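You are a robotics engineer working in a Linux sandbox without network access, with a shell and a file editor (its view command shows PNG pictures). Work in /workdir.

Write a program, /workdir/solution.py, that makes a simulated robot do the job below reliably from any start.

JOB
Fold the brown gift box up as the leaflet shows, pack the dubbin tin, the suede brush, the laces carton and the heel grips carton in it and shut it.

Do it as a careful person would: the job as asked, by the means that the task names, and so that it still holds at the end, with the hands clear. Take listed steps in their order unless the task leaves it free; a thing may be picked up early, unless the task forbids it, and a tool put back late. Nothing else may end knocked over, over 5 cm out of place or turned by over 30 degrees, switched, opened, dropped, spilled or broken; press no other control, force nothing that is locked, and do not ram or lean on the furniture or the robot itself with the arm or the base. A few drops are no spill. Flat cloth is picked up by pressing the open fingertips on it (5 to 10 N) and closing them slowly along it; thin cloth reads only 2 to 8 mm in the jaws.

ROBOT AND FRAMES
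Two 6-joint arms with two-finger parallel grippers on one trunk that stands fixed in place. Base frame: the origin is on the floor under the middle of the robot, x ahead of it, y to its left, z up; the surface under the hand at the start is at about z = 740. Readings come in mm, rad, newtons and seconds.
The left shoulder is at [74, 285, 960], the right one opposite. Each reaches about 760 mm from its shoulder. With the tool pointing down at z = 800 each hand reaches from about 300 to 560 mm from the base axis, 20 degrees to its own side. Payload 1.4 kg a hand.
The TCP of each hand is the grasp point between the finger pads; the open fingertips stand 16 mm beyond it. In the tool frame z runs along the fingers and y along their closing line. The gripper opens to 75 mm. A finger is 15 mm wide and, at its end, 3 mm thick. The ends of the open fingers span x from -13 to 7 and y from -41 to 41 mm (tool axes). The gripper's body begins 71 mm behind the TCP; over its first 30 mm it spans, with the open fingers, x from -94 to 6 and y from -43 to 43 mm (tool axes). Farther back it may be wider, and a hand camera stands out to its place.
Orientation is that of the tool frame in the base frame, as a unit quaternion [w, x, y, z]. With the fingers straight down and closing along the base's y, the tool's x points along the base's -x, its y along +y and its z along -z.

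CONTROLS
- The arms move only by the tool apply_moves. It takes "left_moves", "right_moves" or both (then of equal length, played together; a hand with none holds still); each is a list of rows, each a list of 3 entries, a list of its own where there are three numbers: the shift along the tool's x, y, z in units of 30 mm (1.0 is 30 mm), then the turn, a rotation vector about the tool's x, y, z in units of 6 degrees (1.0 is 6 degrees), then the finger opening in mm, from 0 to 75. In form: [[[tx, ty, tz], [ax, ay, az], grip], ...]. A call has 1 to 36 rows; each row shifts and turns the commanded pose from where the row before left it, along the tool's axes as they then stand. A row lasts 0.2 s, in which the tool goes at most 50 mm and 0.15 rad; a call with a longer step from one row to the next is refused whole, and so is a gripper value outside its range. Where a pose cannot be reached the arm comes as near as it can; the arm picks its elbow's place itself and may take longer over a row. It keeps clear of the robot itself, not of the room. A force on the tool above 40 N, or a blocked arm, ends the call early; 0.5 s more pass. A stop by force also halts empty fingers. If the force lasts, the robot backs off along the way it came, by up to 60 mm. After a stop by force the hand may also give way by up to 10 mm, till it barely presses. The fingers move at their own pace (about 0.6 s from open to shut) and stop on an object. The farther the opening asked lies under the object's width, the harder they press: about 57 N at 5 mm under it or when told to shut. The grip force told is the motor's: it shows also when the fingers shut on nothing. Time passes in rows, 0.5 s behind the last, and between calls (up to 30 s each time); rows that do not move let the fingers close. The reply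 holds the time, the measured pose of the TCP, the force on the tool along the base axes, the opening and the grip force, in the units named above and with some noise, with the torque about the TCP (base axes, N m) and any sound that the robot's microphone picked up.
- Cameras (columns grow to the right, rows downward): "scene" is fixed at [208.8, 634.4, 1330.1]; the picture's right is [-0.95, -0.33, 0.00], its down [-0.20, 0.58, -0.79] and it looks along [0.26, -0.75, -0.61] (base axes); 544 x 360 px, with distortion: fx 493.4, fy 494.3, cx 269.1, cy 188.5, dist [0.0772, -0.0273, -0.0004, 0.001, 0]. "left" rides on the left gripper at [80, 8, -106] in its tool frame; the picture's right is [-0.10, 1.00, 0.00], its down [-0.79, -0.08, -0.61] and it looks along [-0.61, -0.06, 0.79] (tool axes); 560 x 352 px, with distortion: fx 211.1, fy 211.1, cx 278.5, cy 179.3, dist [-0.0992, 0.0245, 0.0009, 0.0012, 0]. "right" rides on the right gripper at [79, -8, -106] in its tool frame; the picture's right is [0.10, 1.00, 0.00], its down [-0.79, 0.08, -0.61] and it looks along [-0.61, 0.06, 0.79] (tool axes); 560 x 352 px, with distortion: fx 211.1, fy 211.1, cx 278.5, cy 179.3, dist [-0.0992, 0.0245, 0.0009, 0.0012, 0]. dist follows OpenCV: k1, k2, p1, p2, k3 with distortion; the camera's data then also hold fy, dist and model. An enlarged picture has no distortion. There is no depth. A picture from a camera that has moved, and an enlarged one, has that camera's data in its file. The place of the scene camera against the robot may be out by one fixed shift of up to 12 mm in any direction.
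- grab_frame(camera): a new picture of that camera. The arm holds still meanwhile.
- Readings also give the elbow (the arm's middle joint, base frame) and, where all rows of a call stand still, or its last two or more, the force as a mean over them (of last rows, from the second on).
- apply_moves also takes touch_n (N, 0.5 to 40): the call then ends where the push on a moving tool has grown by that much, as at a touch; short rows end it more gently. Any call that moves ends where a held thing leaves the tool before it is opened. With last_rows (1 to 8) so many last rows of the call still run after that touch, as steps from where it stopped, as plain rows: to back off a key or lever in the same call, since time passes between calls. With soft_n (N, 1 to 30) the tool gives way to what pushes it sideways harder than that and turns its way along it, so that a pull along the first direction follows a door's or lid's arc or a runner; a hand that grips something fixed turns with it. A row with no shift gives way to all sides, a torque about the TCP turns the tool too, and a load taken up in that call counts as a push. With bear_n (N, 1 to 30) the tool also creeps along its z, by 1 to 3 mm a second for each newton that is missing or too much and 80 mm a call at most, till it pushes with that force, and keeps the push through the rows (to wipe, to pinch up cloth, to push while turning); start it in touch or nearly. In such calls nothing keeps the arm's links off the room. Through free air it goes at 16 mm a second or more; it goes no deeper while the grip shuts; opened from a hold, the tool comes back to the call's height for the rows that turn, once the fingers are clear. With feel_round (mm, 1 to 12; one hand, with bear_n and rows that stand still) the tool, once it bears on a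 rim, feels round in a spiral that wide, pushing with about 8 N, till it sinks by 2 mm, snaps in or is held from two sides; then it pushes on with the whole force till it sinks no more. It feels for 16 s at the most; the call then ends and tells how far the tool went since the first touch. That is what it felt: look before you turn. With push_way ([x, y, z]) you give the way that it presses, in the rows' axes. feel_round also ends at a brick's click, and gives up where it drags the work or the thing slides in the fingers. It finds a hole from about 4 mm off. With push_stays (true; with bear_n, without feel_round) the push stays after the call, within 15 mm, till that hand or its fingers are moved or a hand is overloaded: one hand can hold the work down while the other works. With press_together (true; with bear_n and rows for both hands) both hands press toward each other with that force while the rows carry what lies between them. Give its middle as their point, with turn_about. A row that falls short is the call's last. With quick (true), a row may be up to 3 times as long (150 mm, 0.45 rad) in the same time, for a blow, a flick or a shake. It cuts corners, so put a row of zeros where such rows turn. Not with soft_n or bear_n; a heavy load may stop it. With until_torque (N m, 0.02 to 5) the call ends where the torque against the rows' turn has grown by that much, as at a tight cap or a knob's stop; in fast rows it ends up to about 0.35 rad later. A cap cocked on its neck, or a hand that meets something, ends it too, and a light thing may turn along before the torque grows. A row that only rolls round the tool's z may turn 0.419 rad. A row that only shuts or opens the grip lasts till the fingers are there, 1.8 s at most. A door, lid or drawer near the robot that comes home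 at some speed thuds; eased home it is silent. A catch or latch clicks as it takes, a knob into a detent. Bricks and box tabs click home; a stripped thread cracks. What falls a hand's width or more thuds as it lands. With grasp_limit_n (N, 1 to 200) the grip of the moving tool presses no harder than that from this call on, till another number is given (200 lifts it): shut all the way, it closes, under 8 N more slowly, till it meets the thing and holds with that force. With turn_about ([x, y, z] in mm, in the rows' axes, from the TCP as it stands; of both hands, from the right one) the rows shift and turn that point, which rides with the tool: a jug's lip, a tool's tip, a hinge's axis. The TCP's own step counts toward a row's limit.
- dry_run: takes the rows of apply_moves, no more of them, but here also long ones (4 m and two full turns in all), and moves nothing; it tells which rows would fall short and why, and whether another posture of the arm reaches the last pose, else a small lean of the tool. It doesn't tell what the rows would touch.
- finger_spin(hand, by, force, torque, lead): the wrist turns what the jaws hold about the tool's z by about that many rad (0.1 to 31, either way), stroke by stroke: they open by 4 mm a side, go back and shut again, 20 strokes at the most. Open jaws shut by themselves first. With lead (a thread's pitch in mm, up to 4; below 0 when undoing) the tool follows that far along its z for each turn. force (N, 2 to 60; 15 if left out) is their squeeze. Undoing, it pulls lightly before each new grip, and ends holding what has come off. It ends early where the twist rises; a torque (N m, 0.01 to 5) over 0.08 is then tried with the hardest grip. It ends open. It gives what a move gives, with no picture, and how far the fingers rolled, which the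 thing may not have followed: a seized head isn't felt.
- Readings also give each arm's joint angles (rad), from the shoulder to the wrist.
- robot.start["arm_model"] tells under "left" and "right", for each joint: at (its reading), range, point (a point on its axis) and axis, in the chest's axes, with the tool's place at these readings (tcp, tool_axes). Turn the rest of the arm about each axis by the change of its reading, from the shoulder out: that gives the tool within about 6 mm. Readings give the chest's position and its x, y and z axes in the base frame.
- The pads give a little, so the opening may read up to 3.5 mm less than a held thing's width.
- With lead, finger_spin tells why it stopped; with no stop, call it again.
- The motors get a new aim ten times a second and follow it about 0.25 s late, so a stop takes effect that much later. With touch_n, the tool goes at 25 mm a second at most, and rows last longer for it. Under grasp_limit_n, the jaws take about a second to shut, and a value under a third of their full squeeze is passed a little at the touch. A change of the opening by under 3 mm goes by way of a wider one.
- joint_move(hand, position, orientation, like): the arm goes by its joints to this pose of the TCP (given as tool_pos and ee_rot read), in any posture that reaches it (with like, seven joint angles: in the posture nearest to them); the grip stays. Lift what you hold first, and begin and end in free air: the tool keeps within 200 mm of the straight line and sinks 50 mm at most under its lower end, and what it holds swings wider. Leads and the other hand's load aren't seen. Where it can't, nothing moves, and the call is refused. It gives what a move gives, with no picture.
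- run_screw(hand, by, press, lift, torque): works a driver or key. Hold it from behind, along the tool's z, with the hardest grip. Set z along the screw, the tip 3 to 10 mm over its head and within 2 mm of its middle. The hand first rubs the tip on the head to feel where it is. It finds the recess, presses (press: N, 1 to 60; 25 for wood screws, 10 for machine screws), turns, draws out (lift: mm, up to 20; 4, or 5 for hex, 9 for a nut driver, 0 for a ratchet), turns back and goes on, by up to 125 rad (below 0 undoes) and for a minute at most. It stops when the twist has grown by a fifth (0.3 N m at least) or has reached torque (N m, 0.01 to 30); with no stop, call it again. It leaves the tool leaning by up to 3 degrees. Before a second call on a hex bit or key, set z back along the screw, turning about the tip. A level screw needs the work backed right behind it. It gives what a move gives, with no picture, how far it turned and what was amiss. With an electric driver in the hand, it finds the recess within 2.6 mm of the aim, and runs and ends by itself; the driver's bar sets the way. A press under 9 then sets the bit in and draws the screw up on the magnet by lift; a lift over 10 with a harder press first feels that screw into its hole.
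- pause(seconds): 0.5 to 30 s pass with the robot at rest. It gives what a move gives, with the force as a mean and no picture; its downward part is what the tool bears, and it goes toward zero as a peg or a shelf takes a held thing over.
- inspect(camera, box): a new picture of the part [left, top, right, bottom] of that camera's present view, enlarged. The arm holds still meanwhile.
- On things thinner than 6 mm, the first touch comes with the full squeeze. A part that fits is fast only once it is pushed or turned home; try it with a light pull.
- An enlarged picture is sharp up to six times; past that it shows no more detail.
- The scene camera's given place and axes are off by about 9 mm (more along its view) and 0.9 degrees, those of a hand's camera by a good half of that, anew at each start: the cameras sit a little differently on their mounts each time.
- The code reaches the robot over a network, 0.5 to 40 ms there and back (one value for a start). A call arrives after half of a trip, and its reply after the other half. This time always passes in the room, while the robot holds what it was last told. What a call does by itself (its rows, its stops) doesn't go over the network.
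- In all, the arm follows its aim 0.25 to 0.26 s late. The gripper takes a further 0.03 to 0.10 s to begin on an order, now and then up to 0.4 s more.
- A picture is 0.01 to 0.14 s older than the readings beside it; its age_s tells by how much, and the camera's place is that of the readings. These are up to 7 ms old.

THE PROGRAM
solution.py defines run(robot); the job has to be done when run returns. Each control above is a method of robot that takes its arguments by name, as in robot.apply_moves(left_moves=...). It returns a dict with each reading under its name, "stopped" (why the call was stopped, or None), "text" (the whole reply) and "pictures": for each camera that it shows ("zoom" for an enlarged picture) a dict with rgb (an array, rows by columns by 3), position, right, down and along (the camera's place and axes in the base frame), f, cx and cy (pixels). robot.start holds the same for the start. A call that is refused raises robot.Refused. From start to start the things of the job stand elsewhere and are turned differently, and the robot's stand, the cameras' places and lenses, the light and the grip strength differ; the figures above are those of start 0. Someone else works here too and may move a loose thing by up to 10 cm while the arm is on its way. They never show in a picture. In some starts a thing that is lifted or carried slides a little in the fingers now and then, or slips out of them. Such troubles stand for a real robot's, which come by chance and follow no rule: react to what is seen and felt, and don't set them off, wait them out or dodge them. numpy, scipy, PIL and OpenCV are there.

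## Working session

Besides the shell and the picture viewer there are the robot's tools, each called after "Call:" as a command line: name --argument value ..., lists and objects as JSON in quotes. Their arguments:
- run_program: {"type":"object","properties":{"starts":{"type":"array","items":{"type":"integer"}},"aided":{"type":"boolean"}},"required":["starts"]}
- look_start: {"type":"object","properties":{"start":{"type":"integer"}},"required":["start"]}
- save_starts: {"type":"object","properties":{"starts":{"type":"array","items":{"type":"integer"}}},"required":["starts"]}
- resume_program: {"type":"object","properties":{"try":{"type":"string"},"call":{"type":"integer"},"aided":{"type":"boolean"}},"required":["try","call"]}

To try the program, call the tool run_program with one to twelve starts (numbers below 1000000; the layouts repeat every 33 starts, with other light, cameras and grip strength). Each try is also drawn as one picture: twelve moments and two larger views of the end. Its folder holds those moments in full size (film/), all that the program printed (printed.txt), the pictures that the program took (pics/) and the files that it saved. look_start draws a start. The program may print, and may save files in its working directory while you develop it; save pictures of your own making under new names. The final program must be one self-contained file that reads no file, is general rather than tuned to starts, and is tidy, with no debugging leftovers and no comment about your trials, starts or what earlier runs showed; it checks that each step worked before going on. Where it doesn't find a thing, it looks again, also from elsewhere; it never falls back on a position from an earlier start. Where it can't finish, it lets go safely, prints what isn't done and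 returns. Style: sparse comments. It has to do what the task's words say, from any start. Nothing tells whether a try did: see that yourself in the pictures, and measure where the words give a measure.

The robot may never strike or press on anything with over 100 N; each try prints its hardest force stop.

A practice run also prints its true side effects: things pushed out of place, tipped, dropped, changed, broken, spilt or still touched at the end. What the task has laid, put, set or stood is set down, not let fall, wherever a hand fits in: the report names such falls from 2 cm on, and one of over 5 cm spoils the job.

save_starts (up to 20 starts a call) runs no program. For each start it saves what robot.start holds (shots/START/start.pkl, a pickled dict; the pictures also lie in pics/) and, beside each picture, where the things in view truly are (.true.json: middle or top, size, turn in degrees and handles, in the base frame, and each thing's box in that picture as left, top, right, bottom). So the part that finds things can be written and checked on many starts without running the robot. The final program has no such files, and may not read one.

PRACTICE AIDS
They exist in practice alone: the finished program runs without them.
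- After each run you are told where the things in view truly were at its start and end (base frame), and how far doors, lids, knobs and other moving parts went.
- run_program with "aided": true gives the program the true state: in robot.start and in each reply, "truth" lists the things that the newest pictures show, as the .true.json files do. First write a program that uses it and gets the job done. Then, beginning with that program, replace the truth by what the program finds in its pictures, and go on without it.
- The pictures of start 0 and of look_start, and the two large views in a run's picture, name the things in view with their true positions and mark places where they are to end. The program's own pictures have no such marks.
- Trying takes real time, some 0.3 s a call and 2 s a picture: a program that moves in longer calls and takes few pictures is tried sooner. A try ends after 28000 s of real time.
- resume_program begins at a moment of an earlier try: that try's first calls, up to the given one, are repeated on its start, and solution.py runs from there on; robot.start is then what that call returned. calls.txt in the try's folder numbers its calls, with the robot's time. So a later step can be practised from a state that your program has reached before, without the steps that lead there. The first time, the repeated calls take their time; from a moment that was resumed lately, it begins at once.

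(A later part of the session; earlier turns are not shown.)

```bash
cd /workdir && cat src/moves.py
```

```text
# ---------------------------------------------------------------- the moves of the folds, in the box frame

FRONT = ["front", "rim", "inner"]


def crease_frame(name, angles=None):
    """x along the crease, y the way its panel lies when flat, z the way it rises."""
    parent, point, axis, _ = PANELS[name]
    a = vec(*axis, 0)
    return panel_pose(parent, angles or {}) @ pose(np.c_[a, np.cross(EZ, a), EZ], (*point, CARD / 2))


def polar(r, deg, aside=0.0):
    """A place r along a panel folded by deg, and that far off its outer face."""
    a = math.radians(deg)
    return vec(r * math.cos(a) + aside * math.sin(a), r * math.sin(a) - aside * math.cos(a))


def tool_at(R, point, at):
    return pose(R, np.asarray(point, float) - R @ at)


def holds(points, force, tilts=(15, 35)):
    """Ways to press the card down with the shut fingertips."""
    out = []
    for point, azimuth, tilt, roll in product(points, range(0, 360, 45), tilts, range(0, 360, 90)):
        R = rot(EZ, azimuth) @ rot(EY, -tilt) @ rot(EZ, roll) @ DOWN
        at = vec(1, 0, TIP) - (5, 2.5, 0) * np.sign(R[2].round(3))
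        out.append(Step(tool_at(R, (*point, CARD), at), 0, force, at))
    return out


class Across:
    """A hand set to a crease, closing across it. Places and forces are (y, z) in the crease's frame."""

    def __init__(self, name, flip, lean, along):
        self.frame, self.flip, self.lean = crease_frame(name) @ pose(p=along * EX), flip, lean
        self.touching = {"front": FRONT, "rim": FRONT}.get(name, [name, *(n for n in FOLDS if PANELS[n][0] == name)])
        self.cost = 0.1 * abs(lean) + 0.02 * abs(along)

    def step(self, place, tilt, grip, finger, force=(0, 0)):
        """finger is how far outward of the jaws' middle the fingertips' line meets the place."""
        at = vec(1 + np.clip(self.lean, -5, 5), self.flip * finger, TIP)
        R = rot(EX, tilt) @ rot(EZ, 90 - 90 * self.flip) @ DOWN @ rot(EY, -self.lean)
        return Step(tool_at(R, (0, *place), at), grip, (0, *force), at).moved(self.frame)


class Pry(Across):
    """Pinching a flat panel between its cut edge and a fingertip behind its crease, and tipping it up."""

    def __init__(self, name, length, *way):
        super().__init__(name, *way)
        self.length, self.wide, self.tilt = length, length + 24, 34 if name == "rim" else 21

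    def astride(self, slant, z, press=0.0, grip=None):
        return self.step((self.wide / 2 - 17, z), slant, grip or self.wide, 0, (0, -press))

    def tipped(self, tilt, span, grip, press=22.0):
        return self.step((self.length - span, CARD / 2), tilt, grip, -span / 2, (0, -press))

    def sample(self):
        return [self.astride(-4, 30), self.astride(-8, 0, 11), self.tipped(self.tilt, self.wide - 10, self.wide)]


class Curl(Across):
    """Creasing a raised panel right over: one fingertip stands on the card, the jaws draw the other across."""

    FOOT = 42

    def __init__(self, name, length, *way):
        super().__init__(name, *way)

    def stand(self, grip, tilt, press, up=0.0):
        return self.step((-self.FOOT, CARD / 2 + up), tilt, grip, -grip / 2, (0, -press))

    def close(self):
        return [self.stand(grip, tilt, 27) for grip, tilt in (
            (70, 2), (64, 3), (58, 5), (52, 7), (47, 10), (43, 13), (39, 16), (35, 18), (31, 19), (27, 19), (23, 19))]

    def sample(self):
        return [self.stand(75, 1, 0, 50), *self.close()[::5]]


class Lever(Across):
    """One fingertip stands on the card behind a crease; the other pad carries the panel's edge round as the hand tilts."""

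    def __init__(self, name, length, tilt, *way):
        super().__init__(name, *way)
        self.length, self.tilt, self.foot = length, tilt, 42.0
        self.squeeze = 12 if name == "flap" else 10
        self.cost += 0.7 * (26 - tilt)

    def edge(self, deg):
        """The panel's edge as seen from the standing fingertip."""
        return polar(self.length, deg, CARD / 2) + (self.foot, -CARD / 2)

    def set_for(self, deg):
        self.foot = min(42, 67 - polar(self.length, deg, CARD / 2)[0])
        return self

    def opening(self, tilt, deg):
        if deg - tilt < 90:
            return self.edge(deg) @ polar(1, tilt)
        return (CARD / 2 + polar(1, deg - 90) @ (self.foot, -CARD / 2)) / math.sin(math.radians(deg - tilt))

    def carried(self, deg, first, tilt):
        """The angle that the panel gets to from deg when the hand tilts from first to tilt."""
        height = self.edge(deg) @ polar(1, first + 90)
        return next((d for d in range(int(deg), int(tilt) + 80) if self.edge(d) @ polar(1, tilt + 90) >= height), 180)

    def stand(self, tilt, span, grip=None, press=0.0, up=0.0):
        return self.step((-self.foot, CARD / 2 + up), tilt, grip or span, -span / 2, (0, -press))

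    def sample(self):
        self.set_for(0)
        first = [self.stand(-4, 75, up=40), self.stand(-6, 75, press=11), self.stand(self.tilt, 58, press=26)]
        self.set_for(90)
        return first + [self.stand(1, 75, up=55), self.stand(self.tilt, 60, press=26), self.stand(self.tilt, 22, press=26)]


class Flat(Across):
    """Raising a panel that lies on the table, with the pad of the outer finger."""

    def __init__(self, name, length, moment, *way):
        super().__init__(name, *way)
        self.length, self.moment = length, moment

    def pad(self, place, force=(0, 0)):
        return self.step(place, -12, 32, 16, force)

    def above(self, z):
        return self.pad((self.length + 7, z))

    def sweep(self):
        n, low, f = self.length, -CARD / 2, self.moment / self.length
        return [self.pad((n + 7, low), (0, -2)), self.pad((n - 2, low), (-1.6 * f, 0)),
                self.pad((0.85 * n, 0.4 * n), (-1.5 * f, 0)), self.pad((0.55 * n, 0.65 * n), (-f, 0))]

    def further(self, k):
        n, f = self.length, self.moment / self.length
        return self.pad((max(0.4 - 0.15 * k, -0.15) * n, 0.68 * n), (-(0.9 + 0.1 * k) * f, 0))

    def back(self):
        return [self.pad((y * self.length, z * self.length)) for y, z in ((0.2, 0.8), (0.55, 0.9), (0.6, 1.6))]

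    def sample(self):
        return [self.above(30), *self.sweep()[1::2], self.further(5)]


class Front(Flat):
    """Raising the front wall and creasing its top over, then rolling the inner wall down between the jaws."""

    def __init__(self, *way):
        super().__init__("front", 88.9, 330, *way)

    @staticmethod
    def on_inner(deg, r=28):
        """A place on the inner wall when that has turned by deg from upright."""
        return polar(6.9, 90 + np.clip(deg - 12, 0, 105)) + (0, 43) + polar(r, 90 + deg, CARD / 2)

    def sweep(self):
        n, low = self.length, -CARD / 2
        return [self.pad((n + 7, low), (0, -2)), self.pad((n - 2, low), (-8, 0)),
                *[self.pad(polar(r, deg), (-f, 0)) for r, deg, f in ((86, 12, 7.5), (82, 28, 6), (79, 45, 5), (77, 62, 4.3), (77, 78, 4.2))],
                *[self.pad(self.on_inner(deg), polar(f, way)) for deg, f, way in (
                    (0, 6, 180), (20, 8.5, 195), (45, 9, 225), (70, 9.5, 255), (95, 10, 270), (115, 10, 272))]]

    def back(self):
        return [self.pad(p) for p in ((-28, 50), (-12, 66), (10, 76), (36, 80), (60, 90))]

    def lead(self, place, force=(0, 0), tilt=-20, grip=48):
        return self.step(place, tilt, grip, -grip / 2, force)

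    def again(self):
        return [self.lead((42, 90)), self.lead((42, 55)), self.lead((16, 55), (-1, 0)), self.lead((-2, 53), (-4, -2)),
                self.lead((-14, 48), (-5.5, -4)), self.lead((-22, 42), (-6, -6), grip=42), self.lead((-27, 36), (-7, -8), grip=32)]

    def tuck(self):
        """The outer finger keeps the front wall up while the jaws draw the inner wall down to it."""
        return [self.lead(place, force, tilt, grip) for place, force, tilt, grip in (
            ((-26, 30), (-6, -9), -16, 28), ((-25, 24), (-5, -14), -10, 27), ((-25, 14), (-4, -22), -4, 27), ((-25, 5), (-3, -24), 0, 27))]

    def sample(self):
        return [self.above(30), *self.sweep()[1::3], *self.again()[::2], self.tuck()[-1]]


class Back(Across):
    """Raising the back wall and the lid, with a fingertip low on the flap's outer face."""

    def __init__(self, *way):
        super().__init__("back", *way)
        self.touching, self.rest = ["back", "lid", "flap"], 0.0

    def at(self, r, deg, inward=0.0, onward=0.0):
        return self.step(polar(r, deg, -4), min(0.2 * deg - 42, -25), 60, 30, polar(-inward, deg, -onward))

    def above(self, z):
        return self.step(polar(199, self.rest, -4) + (0, z), -42, 60, 30)

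    def sweep(self):
        return [self.at(190, self.rest - 0.5), self.at(172, self.rest - 0.3, 5),
                *[self.at(172, deg, 5, 2.2) for deg in np.arange(103, self.rest, -4)[::-1]]]

    def back(self):
        return [self.at(170, 95, 2, 1), *[self.at(r, deg) for r, deg in ((170, 85), (172, 72), (176, 60), (190, 48), (205, 50))]]

    def sample(self):
        return [self.above(30), *self.sweep()[1::6], self.sweep()[-1], self.back()[-1]]


def on_lid(deg, s, aside=CARD / 2, back=90):
    """A place on the lid when that is open by deg, in the frame of the back wall's crease."""
    return polar(43, back) + polar(s, 180 - deg, aside)


class Shut(Across):
    """Pushing the lid over with the leading fingertip; the rear one then backs the back wall."""

    def __init__(self, *way):
        super().__init__("back", *way)
        self.touching = FOLDS

    def lead(self, back, deg, s, push=0.0, inward=0.0):
        return self.step(on_lid(deg, s, CARD / 2 + 1, back), -42, 72, -37.5, polar(-inward, 180 - deg, -push))

    def sweep(self, rest):
        return [self.lead(rest - 14, 194 - rest, 150), self.lead(rest - 9, 189 - rest, 105), *[self.lead(*at) for at in (
            (60, 118, 98, 0.5), (73, 103, 76, 1.5, 0.5), (84, 88, 60, 2.8, 1), (90, 76, 57, 4.2, 1.3), (90, 62, 57, 5, 1),
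            (90, 47, 57, 5.3, 0.5), (90, 33, 57, 5.5))]]

    def claw(self, deg, down, forward, back=90):
        """down bears on the lid; forward, beyond the first newton or two, on the back wall."""
        place, rear = on_lid(deg, 57 - 0.3 * (32 - deg), CARD / 2 + 1, back), forward ** 2 / (forward ** 2 + down ** 2 + 1)
        grip = min((CARD / 2 + polar(30, back)[0] - place[0]) / math.cos(math.radians(42)) - 2, 72)
        return self.step(place + polar(grip * rear, -42), -42, grip, grip * (rear - 0.5) - 1.5, (-forward, -down))

    def press(self, down):
        return self.step(on_lid(1, 52, CARD / 2 + 1), -32, 70, -36.5, (0, -down))

    def sample(self):
        return [*self.sweep(47)[::2], self.claw(32, 0, 13, 86), self.press(15)]


class Tuck(Across):
    """Holding the box by its rim; then, with a fingertip on the flap, bending that in and bringing the lid down."""

    def __init__(self, *way):
        super().__init__("back", *way)
        self.touching, self.rest = FOLDS, 54.0

    def foot(self, up=0.0, press=0.0):
        return self.step((-140 - up / 3, up - CARD / 2), 22, 0, -3, (press / 4, -press))

    def flap(self, deg, bent, share=1.0, off=0.0):
        """share is how much of the lid's spring this fingertip bears."""
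        t = np.clip((bent - self.rest) / (100 - self.rest), 0, 1)
        r, along = 18 - t, 180 - deg + bent
        normal = min(5.3 * (bent - self.rest), 300) / r * (off == 0)
        drag = (280 * share - normal * (r + polar(125, bent)[0])) / polar(125, bent)[1]
        place = on_lid(deg, 125, 0, 90 - 4 * t) + polar(r, along, CARD / 2 + off)
        return self.step(place, 35, 0, 1 - 3.5 * t, polar(drag, along, -normal))

    def land(self):
        return [self.flap(deg, self.rest + more, share) for deg, more, share in ((46, 0, 0), (34, 0, 0), (30, 5, 0.4), (28, 12, 1))]

    def bend(self):
        return [self.flap(*at) for at in ((26.5, 80), (25.5, 91), (24.5, 100), (18, 100), (11, 98))]

    def leave(self):
        return [self.flap(12, 96, 0, 1), self.flap(15, 95, 0, 10), self.flap(22, 95, 0, 35)]

    def sample(self):
        return [self.foot(60), self.foot(0, 16), *self.land()[::3], *self.bend()[2::2], self.leave()[-1]]


class Handle(Across):
    """Pinching an upright side."""

    def __init__(self, side, *way):
        super().__init__(("side", side), *way)
        self.touching = [("side", side)]

    def at(self, z, grip):
        return self.step((0, z), 0, grip, 0)


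class Ear:
    """Pinching an ear of an upright side and turning it round with the wrist, from one angle to another."""

    def __init__(self, name, flip, lean, first, last):
        self.frame, self.flip, self.lean = crease_frame(name, {("side", name[1]): 87}), flip, lean
        self.radius = (54.5 if name[0] == "front ear" else 49.5) - 17 + 2 * flip
        self.first, self.last, self.touching = first, last, [name, ("side", name[1])]
        self.cost = 0.1 * abs(lean) + 0.04 * first + 0.15 * (140 - last)

    def at(self, deg, grip, up=0.0):
        out, along = (self.frame[:3, 1:3] @ polar(1, a) for a in (deg, max(deg, self.first)))
        R = rot(EZ, heading(along * self.flip) + 180) @ DOWN @ rot(EY, -self.lean)
        radius = self.radius - 0.12 * max(self.first - deg, 0)
        return Step(tool_at(R, self.frame[:3, 3] + radius * out + up * EZ, vec(1, 0, TIP)), grip)

    def above(self, z):
        return self.at(-4, 36 + 0.6 * self.first, z)

    def close(self):
        return [self.at(-4 + (self.first + 4) * t, 6 + (30 + 0.6 * self.first) * (1 - t)) for t in (0.2, 0.4, 0.6, 0.8, 1)]

    def sweep(self):
        return [self.at(deg, 0) for deg in np.arange(self.last, self.first, -7)[::-1]]

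    def sample(self):
        return [self.above(40), *[self.at(deg, 3) for deg in np.linspace(self.first, self.last, 5)]]


class Grasp:
    """Taking an item across its width; steps are in the item's frame."""

    def __init__(self, item, lean):
        self.width, self.lean, self.point = item.size[1], lean, vec(-2, 0, 8)
        self.T = tool_at(DOWN @ rot(EY, -lean), (0, 0, max(item.size[2] - 11, 12) + abs(lean) / 15), self.point)

    def at(self, up, spare, press=0.0):
        return Step(pose(p=up * EZ) @ self.T, np.clip(self.width + spare, 0, 75), (0, 0, -press), self.point)


def choose_grasp(arms, item, spots, room, spare):
    """The best way to take the item to one of the spots, (cost, pose) each: (merit, hand, grasp, from, to), or None."""
    best = None
    for hand, lean in product(HANDS, (0, -12, 15, -25, 30, -38, 45)):
        grasp = Grasp(item, lean)

        def merit(T, opening):
            return Trial(arms[hand], [grasp.at(z, opening).moved(T) for z in (0, 35, 66)], room, ["base"], 0).merit

        starts = [(m, T) for T in item.alike(item.T) if (m := merit(T, 20)) > 0]
        ends = [(m, cost, T) for cost, spot in spots if starts for T in item.alike(spot) if (m := merit(T, spare)) > 0]
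        for (m, A), (n, cost, B) in product(starts, ends):
            value = (m + n) / 2 - cost - 0.12 * abs(lean) - abs(joints_for(hand, A @ grasp.T)[0] - joints_for(hand, B @ grasp.T)[0])[5]
            if best is None or value > best[0]:
                best = value, hand, grasp, A, B
    return best


def box_path(start, end, step=10.0):
    """Places of the box on its way, turning about the blank's middle, at most step degrees or 3 steps in mm apart."""
    turn = (end[2] - start[2] + 200) % 360 - 200
    a, b = (vec(*p[:2]) + polar(55, p[2]) for p in (start, end))
    n = math.ceil(max(abs(turn), np.linalg.norm(b - a) / 3, 1) / step)
    return [vec(*(a + t * (b - a) - polar(55, start[2] + t * turn)), wrap(start[2] + t * turn)) for t in np.linspace(0, 1, n + 1)]


def across(kind, alongs, *args):
    return [kind(*args, flip, lean, along) for flip in (1, -1) for lean in (0, 10, 20, 30, -10) for along in alongs]


def pry_moves(name, move=Pry):
    kind, s = name if isinstance(name, tuple) else (name, 0)
    if kind == "front":
        return across(Pry, (0, -18, 18), "rim", 45.9)
    return across(move, *{"side": ((0, -35, 35), name, 41.1), "wing": ((11 * s, -5 * s, 27 * s), name, 33.8),
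                         "flap": ((0, -45, 45), name, 34)}[kind])


def lever_moves(name):
    kind, s = name if isinstance(name, tuple) else (name, 0)
    length, alongs = {"side": (41.1, (0, -35, 35)), "wing": (33.8, (11 * s, -5 * s, 27 * s)), "flap": (34, (0, -45, 45))}[kind]
    return [way for tilt in (26, 21) for way in across(Lever, alongs, name, length, tilt)]


def fold_moves(name):
    """The ways to make a fold, and the ways for the other hand to hold the card meanwhile."""
    kind, s = name if isinstance(name, tuple) else (name, 0)
    if kind == "back":
        return across(Back, (0, -40, 40)), holds(product((-12, 3), (-40, 0, 40)), (3, 0, -20), (22, 32))
    if kind == "front":
        return across(Front, (0, -18, 18)), holds(product((15, 45), (-50, 0, 50)), (-4, 0, -24))
    ways = [Ear(name, *way) for way in product((1, -1), (-15, 0, 15, 30), (0, 25, 45), (140, 120))]
    far = (-130, -90) if kind == "back ear" else (110, 200)
    return ways, holds([*product((-35, 35), (-50 * s, 0)), *product(far, (-60, 0, 60))], (0, 0, -12))


def choose_one(arms, box, ways, room):
    """The best of the ways for one hand with the box at that pose: (merit, hand, way), or None."""
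    tried = [(Trial(arms[hand], [s.moved(box) for s in way.sample()], room, way.touching).merit, hand, way)
             for hand in HANDS for way in ways]
    return max(((m - way.cost, hand, way) for m, hand, way in tried if m > 0), key=lambda t: t[0], default=None)


def choose(arms, box, ways, held, room, later=None):
    """The best pair of a way and a hold with the box at that pose: (merit, hand, way, hold), or None."""
    best = None
    for hand in HANDS:
        tried = [(Trial(arms[hand], [s.moved(box) for s in way.keys], room, way.touching), way) for way in ways]
        tried = sorted((t for t in tried if t[0].merit > 0), key=lambda t: t[1].cost - t[0].merit)[:6]
        holders = [(Trial(arms[OTHER[hand]], [s.moved(box)], later or room, []), s) for s in held if tried]
        for trial, way in tried:
            for other, hold in holders:
                if other.merit > 0 and (best is None or min(trial.merit, other.merit) - way.cost > best[0]):
                    room_between = trial.beside(other)
                    value = min(trial.merit, other.merit, room_between / 2) - way.cost
                    if room_between > 0 and (best is None or value > best[0]):
                        best = value, hand, way, hold
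    return best
```

```bash
cd /workdir && cat src/job.py
```

```text
# ---------------------------------------------------------------- the job

class Job:
    def __init__(self, robot):
        self.robot, self.rig = robot, Rig(robot)
        self.world = None
        self.items, self.packed = {}, {}

    def blocks(self, without=None):
        inside = [(self.world.box @ item.T, item.bounds) for item in self.packed.values()]
        return [(item.T, item.bounds) for item in self.items.values() if item is not without] + inside

    def room(self, box=None, folds=None, without=None):
        return Room(self.world.box if box is None else box, {**self.world.angles, **(folds or {})}, self.blocks(without))

    def route(self, hand, goal):
        arm, room = self.rig.arm[hand], self.room()
        other = hull_at(OTHER[hand], self.rig.arm[OTHER[hand]].goal)

        def clearance(step):
            P = hull_at(hand, step)
            return min(room.clearance(P), apart(P, other) - 20)

        first = Step(arm.goal.T, goal.grip)
        need = min(25, room.clearance(hull_at(hand, first)), room.clearance(hull_at(hand, goal))) - 1
        best = min(need, 4), None
        for up, down in ((0, 0), (40, 0), (0, 40), (40, 40), (90, 40), (40, 90), (90, 90), (160, 160), (230, 230)):
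            a, b = Step(raised(hand, first.T, up), goal.grip), Step(raised(hand, goal.T, down), goal.grip)
            path = by_joints(hand, first, a)[:99 * up] + by_joints(hand, a, b)[:-1] + [b][:down] + by_joints(hand, b, goal)
            if min(arm.room(s.T) for s in path) < 0:
                continue
            clear = min(map(clearance, path))
            if clear >= best[0]:
                best = clear, path
            if clear >= need:
                break
        return best[1]

    def travel(self, hand, goal):
        path = self.route(hand, goal)
        if path is None:
            aside = self.route(OTHER[hand], rest_step(OTHER[hand]))
            if aside:
                self.rig.play(**{OTHER[hand]: aside})
                path = self.route(hand, goal)
        if path is None:
            raise Trouble(f"no free way for the {hand} hand")
        self.rig.play(**{hand: path})

    def rest(self, hand):
        if gap(self.rig.arm[hand].goal.T, rest_step(hand).T)[0] > 30:
            self.travel(hand, rest_step(hand))

    def do(self, hand, *steps, speed=8.0, turn=6.0, **options):
        """Plays steps that are given in the box frame."""
        return self.rig.play(**{hand: self.rig.line(hand, *(s.moved(self.world.box) for s in steps), speed=speed, turn=turn)}, **options)

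    def look(self, hand, held=None):
        if not self.world.look(hand, held):
            raise Trouble("the box is not where it was")

    def shift_box(self, place):
        """Takes the box by an upright side and slides it to that place, with new holds as needed."""
        W, rig = self.world, self.rig
        for _ in range(7):
            path = box_path(W.place, place)
            if np.linalg.norm(W.place[:2] - place[:2]) < 12 and abs(wrap(W.place[2] - place[2])) < 4:
                return
            boxes = [lying(p) for p in path]
            rooms = [self.room(b) for b in boxes]
            best = 0, None
            for s, hand in product((1, -1), HANDS):
                for way in across(Handle, (0, -30, 30), s) if W.angles["side", s] > 60 else ():
                    merits = [Trial(rig.arm[hand], [way.at(z, 40).moved(W.box) for z in (20, 70)], rooms[0], way.touching).merit]
                    while merits[-1] > 0 and len(merits) <= len(boxes):
                        k = len(merits) - 1
                        merits.append(Trial(rig.arm[hand], [way.at(z, 40).moved(boxes[k]) for z in (20, 70)], rooms[k], way.touching).merit)
                    good = [m for m in merits if m > 0]
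                    if len(good) > 2 and 6 * len(good) + min(good) - way.cost > best[0]:
                        best = 6 * len(good) + min(good) - way.cost, (hand, way, path[len(good) - 2])
            if best[1] is None:
                break
            hand, way, end = best[1]
            print("shift", hand, way.frame[:3, 3], way.flip, way.lean, end)
            self.rest(OTHER[hand])
            self.travel(hand, way.at(70, 40).moved(W.box))
            self.look(hand)
            self.do(hand, way.at(20, 40), speed=15)
            rig.settle(hand, 3)
            rig.grip(hand, 0, 25)
            rig.play(**{hand: [way.at(20, 0).moved(lying(p)) for p in box_path(W.place, end, 3)]})
            rig.settle(hand, 3)
            W.moved_to(inv(way.at(20, 0).T), rig.arm[hand].true())
            rig.grip(hand, 40, 200)
            self.do(hand, way.at(70, 40), speed=15)
            self.look(hand)
        raise Trouble("the box does not get to its place")

    def take_places(self, name):
        W, rig = self.world, self.rig
        ways, held = fold_moves(name)
        for way in ways:
            way.keys = way.sample()
        later = self.room(folds={"back": 92, "lid": 14}) if name == "back" else None
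        best = choose(rig.arm, W.box, ways, held, self.room(), later)
        if best is None:
            raise Trouble(f"no way to reach the {name}")
        merit, hand, way, hold = best
        other = OTHER[hand]
        print("way", name, hand, round(merit, 1), {k: v for k, v in way.__dict__.items() if k in ("flip", "lean", "first", "last")}, move_pts(hold.T, hold.at), hold.T[:3, 2])
        self.travel(hand, way.above(45).moved(W.box))
        self.look(hand)
        self.travel(other, hold.slack(45).moved(W.box))
        self.do(other, hold.slack(2), hold, speed=12)
        return hand, way, hold

    def let_go(self, hand, hold):
        self.do(OTHER[hand], hold.slack(), hold.slack(60), speed=15)

    def pry(self, name):
        """Leaves a gap under the panel's edge."""
        W, rig = self.world, self.rig
        best = choose_one(rig.arm, W.box, pry_moves(name), self.room())
        if best is None:
            raise Trouble(f"no way to reach the {name}")
        _, hand, way = best
        print("pry", name, best[:2], way.flip, way.lean, way.frame[:3, 3])
        arm, slant = rig.arm[hand], -2.5
        self.rest(OTHER[hand])
        self.travel(hand, way.astride(slant, 50).moved(W.box))
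        self.look(hand)
        for _ in range(6):
            self.do(hand, way.astride(slant, 18), speed=12)
            self.look(hand)
            self.do(hand, way.astride(slant, 9), speed=5)
            rig.settle(hand)
            self.do(hand, way.astride(slant, 0), way.astride(slant, 0, 11), speed=3)
            before = arm.true()[:3, 3]
            self.do(hand, *[way.astride(slant, 0, 11, way.length + 3)] * 5, grasp_limit_n=10)
            span, outward = arm.width, (arm.true()[:3, 3] - before) @ (W.box @ way.frame)[:3, 1]
            print("   slant", slant, "span", round(span - way.length, 1), "outward", round(outward, 1), rig.last[hand + "_grip_force"])
            held = False
            if span > way.length + 5:
                self.do(hand, way.astride(slant, 0, 22, span - 5), *[way.tipped(t, span, span - 5 - max(t, 0) / 5) for t in (-1, 2, *range(5, way.tilt, 4), way.tilt, way.tilt)],
                        grasp_limit_n=16)
                self.mark(hand, "tipped")
                held = rig.last[hand + "_grip_force"] > 3
                self.do(hand, way.tipped(6, span, span - 6, 12), *[way.tipped(6, span, way.wide, 2)] * 2)
            else:
                self.do(hand, *[way.astride(slant, 0, 2)] * 2)
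            self.do(hand, way.astride(0, 22), speed=10)
            W.loosen(4, 2)
            if held:
                W.expect("rim" if name == "front" else name, 9, 3)
                return
            slant += 2 if span <= way.length + 5 and outward > 0 else -1.7
        raise Trouble(f"the {name} does not come up")

    def lift_off(self, hand, up):
        """Takes the load off a pressed fingertip where it has got to, so that it does not drag the card."""
        arm = self.rig.arm[hand]
        off = (move_pts(arm.true(), arm.goal.at) - move_pts(arm.goal.T, arm.goal.at)) * (1, 1, 0)
        here = arm.goal.moved(pose(p=0.6 * off))
        self.rig.go(hand, here.slack(), here.slack(up), speed=12)

    def lever(self, hand, way, rest, slant, goal, wait):
        """One hold on a panel that stands at rest degrees. Tells how the fingertips slid if it was missed."""
        rig, arm, flat = self.rig, self.rig.arm[hand], rest < 8
        first, press, low = (slant, 11, 0) if flat else (0, 24, way.edge(rest)[1] / 2)
        self.do(hand, way.stand(first, 75, up=17 + low), speed=12)
        if flat:
            self.look(hand)
        self.do(hand, way.stand(first, 75, up=8 + low), speed=5)
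        rig.settle(hand, 1.0)
        self.do(hand, way.stand(first, 75), way.stand(first, 75, press=press), speed=4)
        before, meets = arm.true()[:3, 3], way.opening(first, rest)
        self.do(hand, *[way.stand(first, 75 if flat else meets, meets - 26, press)] * 5, grasp_limit_n=10)
        span, outward = arm.width, (arm.true()[:3, 3] - before) @ (self.world.box @ way.frame)[:3, 1]
        print("   rest", round(rest), "foot", round(way.foot), "slant", slant, "span", round(span - meets, 1), "outward", round(outward, 1), rig.last[hand + "_grip_force"])
        if span < meets - 22:
            self.do(hand, *[way.stand(first, 75, press=press / 2)] * 3, grasp_limit_n=200)
            return outward
        way.foot += min(span + 2.5 - meets, 0) if flat else 0
        shut = way.opening(way.tilt, goal if way.foot > 35 else min(goal, 105))
        tilts = [*np.arange(first + 2, way.tilt, 3.5), *[way.tilt] * 5]
        steps = [way.stand(t, max(way.opening(t, min(way.carried(rest, first, t), goal)) - 3, shut), shut, 26) for t in tilts]
        if flat:
            self.do(hand, way.stand(first, span, span - 6, 24), *steps[:4], grasp_limit_n=15)
        self.do(hand, *steps[4 * flat:], grasp_limit_n=way.squeeze)
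        print("   most", way.carried(rest, first, way.tilt), "w", round(arm.width, 1), "shut", round(shut, 1))
        self.mark(hand, "tipped")
        if way.foot > 35 and arm.width < way.opening(way.tilt, min(goal, 108)) + 2:
            self.do(hand, *[way.stand(way.tilt, shut, press=26)] * 4, grasp_limit_n=200)
            self.mark(hand, "curled")
        else:
            wait = 4
        self.robot.pause(seconds=wait)
        self.do(hand, *[way.stand(t, w, press=22) for t, w in zip(np.linspace(way.tilt, 4, 6), np.linspace(min(arm.width + 8, 75), 75, 6))],
                grasp_limit_n=200)
        return 0

    def fold_up(self, name, least, goal, wait):
        """Levers a side, a wing or the flap up, hold by hold, till it stays at the least angle."""
        W, slant = self.world, -2.0
        best = choose_one(self.rig.arm, W.box, lever_moves(name), self.room())
        if best is None:
            raise Trouble(f"no way to reach the {name}")
        _, hand, way = best
        print("lever", name, best[:2], way.flip, way.lean, way.tilt, way.frame[:3, 3])
        self.rest(OTHER[hand])
        self.travel(hand, way.set_for(0).stand(slant, 75, up=55).moved(W.box))
        for _ in range(12):
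            self.look(hand)
            rest = W.angles[name]
            if rest > least:
                return
            outward = self.lever(hand, way.set_for(rest), rest, slant, goal, wait)
            self.lift_off(hand, 55)
            W.loosen(3, 1.5)
            W.expect(name, 0.57 * (min(way.carried(rest, 0, way.tilt), goal) - 9), 8)
            slant += 2 if outward > 0 else -1.7
        raise Trouble(f"the {name} does not come up")

    def tip(self, hand, way):
        """Where the working fingertip is, in the crease's frame."""
        arm = self.rig.arm[hand]
        return move_pts(inv(self.world.box @ way.frame) @ arm.true(), arm.goal.at)[1:]

    def fold_flat(self, name):
        self.pry(name)
        hand, way, hold = self.take_places(name)
        self.do(hand, way.above(15), speed=15)
        self.look(hand)
        self.do(hand, way.above(6), speed=5)
        self.rig.settle(hand)
        self.do(hand, *way.sweep(), speed=5)
        for k in range(10):
            self.do(hand, way.further(k))
            print("   tip", self.tip(hand, way))
            if self.tip(hand, way)[0] < -3:
                break
        self.mark(hand, "up")
        self.robot.pause(seconds=3)
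        self.do(hand, *way.back(), speed=10)
        self.let_go(hand, hold)
        self.world.expect(name, 55, 8)
        self.look(hand)

    def curl(self, name, wait):
        W, rig = self.world, self.rig
        best = choose_one(rig.arm, W.box, pry_moves(name, Curl), self.room())
        if best is None:
            raise Trouble(f"no way to reach the {name}")
        _, hand, way = best
        print("curl", name, best[:2], way.flip, way.lean, way.frame[:3, 3])
        self.rest(OTHER[hand])
        self.travel(hand, way.stand(75, 1, 0, 50).moved(W.box))
        self.look(hand)
        self.do(hand, way.stand(75, 1, 0, 38), speed=8)
        rig.settle(hand, 1.5)
        self.do(hand, way.stand(75, 1, 0, 0), way.stand(75, 1, 27), grasp_limit_n=200)
        self.mark(hand, "stand")
        steps = way.close()
        for part in (steps[:5], steps[5:9], steps[9:]):
            self.do(hand, *part, part[-1])
            self.mark(hand, "curl")
        self.robot.pause(seconds=wait)
        self.mark(hand, "held")
        self.do(hand, *[way.stand(g, t, 20) for g, t in ((30, 18), (38, 15), (46, 10), (54, 5), (60, 2))], way.stand(60, 2, 0), way.stand(60, 2, 0, 60), speed=12)
        W.loosen(3, 1.5)
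        W.expect(name, 86, 5)
        self.look(hand)
        self.mark(hand, "done")

    def fold_ear(self, name):
        hand, way, hold = self.take_places(name)
        self.do(hand, way.above(25), speed=15)
        self.look(hand)
        self.do(hand, way.above(0), speed=8)
        self.rig.settle(hand, 2)
        self.do(hand, *way.close(), grasp_limit_n=200)
        self.do(hand, *way.sweep(), way.sweep()[-1], turn=8, grasp_limit_n=25)
        self.mark(hand, "end")
        self.robot.pause(seconds=10)
        self.do(hand, *[way.at(deg, 0) for deg in np.linspace(way.last, 82, 7)], *[way.at(80, 28)] * 3, way.at(80, 28, 45), turn=8)
        self.let_go(hand, hold)
        self.world.expect(name, 85, 8)
        self.look(hand)

    def fold_front(self):
        hand, way, hold = self.take_places("front")
        self.do(hand, way.above(15), speed=15)
        self.look(hand)
        self.do(hand, way.above(6), speed=5)
        self.rig.settle(hand)
        steps = way.sweep()
        for part in (steps[:4], steps[4:8], steps[8:10], steps[10:]):
            self.do(hand, *part, speed=6)
            self.mark(hand, "sweep")
        self.robot.pause(seconds=10)
        self.do(hand, *way.back(), speed=12)
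        self.mark(hand, "back")
        self.taken = hand, way.flip, way.lean, way.frame[1, 3], hold.__dict__

    def roll_front(self):
        hand, flip, lean, along, h = self.taken
        way, hold = Front(flip, lean, along), Step(**h)
        self.do(hand, *way.again(), speed=7)
        steps = way.tuck()
        self.do(hand, *steps, steps[-1], speed=4)
        self.mark(hand, "tuck")
        self.do(hand, way.step((-12, 6), 0, 27, 0, (-3, 0)), *[way.step((-3.5, 7), 0, 0, 0, (0, 0))] * 8, grasp_limit_n=25)
        self.mark(hand, "squeeze 25")
        self.do(hand, *[way.step((-3.5, 7), 0, 0, 0)] * 5, grasp_limit_n=200)
        self.mark(hand, "squeeze 50")
        self.do(hand, *[way.step((-3.5, 7), 0, 0, 0)] * 5, grasp_limit_n=12)
        self.mark(hand, "relax")
        self.do(hand, *[way.step((-3.5, 5), 0, 0, 0, (0, -24))] * 3)
        self.mark(hand, "down")
        self.do(hand, *[way.step((-3.5, 5), 0, 0, 0, (0, -24))] * 3, grasp_limit_n=8)
        self.mark(hand, "down")
        self.do(hand, *[way.step((-3.5, 7), 0, 0, 0)] * 5, grasp_limit_n=4)
        self.mark(hand, "relax")
        self.do(hand, *[way.step((-3.5, 7), 0, 12, 0)] * 5, grasp_limit_n=200)
        self.mark(hand, "12")
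        self.do(hand, *[way.step((-3.5, 18), 0, 30, 0)] * 3, way.step((-3.5, 70), 0, 30, 0))
        self.let_go(hand, hold)
        for name in ("front", "rim", "inner"):
            self.world.expect(name, 90, 3)
        self.look(hand)
        self.mark(hand, "done")

    def fold_back(self):
        hand, way, hold = self.take_places("back")
        self.do(hand, way.above(12), speed=10)
        self.rig.settle(hand, 1.5)
        steps = way.sweep()
        for part in (steps[:2], steps[2:8], steps[8:15], steps[15:22], steps[22:]):
            self.do(hand, *part, speed=7)
            self.mark(hand, "sweep")
        self.robot.pause(seconds=15)
        self.do(hand, *way.back(), speed=15)
        self.let_go(hand, hold)
        self.world.expect("back", 52, 5)
        self.world.expect("lid", 3, 5)
        self.look(hand)
        self.mark(hand, "done")

    def carry_route(self, hand, item, grasp, A, B):
        """As low as the things on the way allow."""
        arm, room = self.rig.arm[hand], self.room(without=item)
        other = hull_at(OTHER[hand], self.rig.arm[OTHER[hand]].goal)
        qa, qb = (joints_for(hand, grasp.at(66, 0).moved(T).T)[0] for T in (A, B))
        a, b = (move_pts(grasp.at(66, 0).moved(T).T, grasp.point) for T in (A, B))
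        sole = move_pts(inv(grasp.T), item.sole())
        for up, early, back in product((0, 40, 80, 110, 135), (0.25, 0), (0, 35, 70)):
            tops = [p + up * EZ - back * unit((p - vec(60, 300 * SIDE[hand], 0)) * (1, 1, 0)) for p in (a + early * (b - a), b + early * (a - b))]
            corners = np.array([a, *tops, b])
            far = np.r_[0, np.cumsum(np.linalg.norm(np.diff(corners, axis=0), axis=1) + 0.01)]
            times = np.linspace(0, 1, math.ceil(max(far[-1] / 18, math.degrees(abs(qb - qa).max()) / 6)) + 1)
            path = [Step(tool_at(arm_frames(hand, qa + t * (qb - qa))[-1][:3, :3], [np.interp(t * far[-1], far, c) for c in corners.T],
                                 grasp.point), 0, at=grasp.point) for t in times]
            hulls = (hull(hand, joints_for(hand, s.T)[0], grasp.width) for s in path)
            if all(arm.room(s.T) > 0.02 and room.distances(move_pts(s.T, sole)).min() > 16 for s in path) and all(
                    min(room.clearance(P), apart(P, other) - 20) > 3 for P in hulls):
                print("   carry", up, early, back)
                return path
        raise Trouble(f"no free way for the {item.name}")

    def pick(self, name, spots, spare):
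        """Lifts the item in a way that suits one of the spots, and takes it over there."""
        rig = self.rig
        for _ in range(5):
            item = self.items[name]
            best = choose_grasp(rig.arm, item, spots(), self.room(without=item), spare)
            if best is None:
                raise Trouble(f"no way to take the {name}")
            _, hand, grasp, A, B = best
            print("pick", name, best[:2], grasp.lean, heading(A[:3, 0]), heading(B[:3, 0]))
            arm, above = rig.arm[hand], grasp.at(66, 45).moved(A)
            self.rest(OTHER[hand])
            if max(np.divide(gap(arm.goal.T, above.T), (14, 14))) > 1:
                self.travel(hand, above)
                self.find(name, hand)
                continue
            route = self.carry_route(hand, item, grasp, A, B)
            rig.go(hand, grasp.at(30, 22).moved(A), speed=12)
            rig.settle(hand, 1.5)
            rig.go(hand, grasp.at(0, 22).moved(A), speed=8)
            rig.settle(hand, 2)
            rig.grip(hand, 0, 30)
            self.mark(hand, "gripped")
            if abs(arm.width + 1.5 - grasp.width) < 4:
                rig.go(hand, grasp.at(66, -75).moved(A), speed=12)
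                rig.play(**{hand: route})
                if abs(arm.width + 1.5 - grasp.width) < 4:
                    return hand, grasp, B
            rig.grip(hand, 75, 200)
            rig.go(hand, arm.goal.slack(60))
            self.find(name, hand)
        raise Trouble(f"the {name} cannot be picked up")

    def put(self, hand, grasp, T, spare):
        """Sets the held item down and lets go; if it does not get down, lifts it again and tells so."""
        rig, arm = self.rig, self.rig.arm[hand]
        for up in (45, 9):
            rig.go(hand, grasp.at(up, -75).moved(T), speed=8)
            rig.settle(hand, 1.3, 2)
        rig.go(hand, grasp.at(-2, -75).moved(T), grasp.at(-2, -75, 3).moved(T), speed=4)
        self.mark(hand, "down")
        down = arm.true()[2, 3] - arm.goal.T[2, 3] < 11
        rig.play(**{hand: [grasp.at(0, spare if down else -75).moved(T)] * 3}, grasp_limit_n=30)
        rig.go(hand, grasp.at(66, spare if down else -75).moved(T), speed=10)
        return down

    def pack(self, name):
        W, spot = self.world, lying(ITEMS[name][1], CARD)
        hand, grasp, B = self.pick(name, lambda: [(0, W.box @ spot)], 6)
        item, spot = self.items[name], inv(W.box) @ B
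        corners = move_pts(inv(grasp.T), list(product(*(item.bounds + [[-4], [4]]).T)))
        for _ in range(3):
            self.look(hand, corners)
            if self.put(hand, grasp, W.box @ spot, 7):
                break
        item.T = spot
        self.packed[name] = self.items.pop(name)
```

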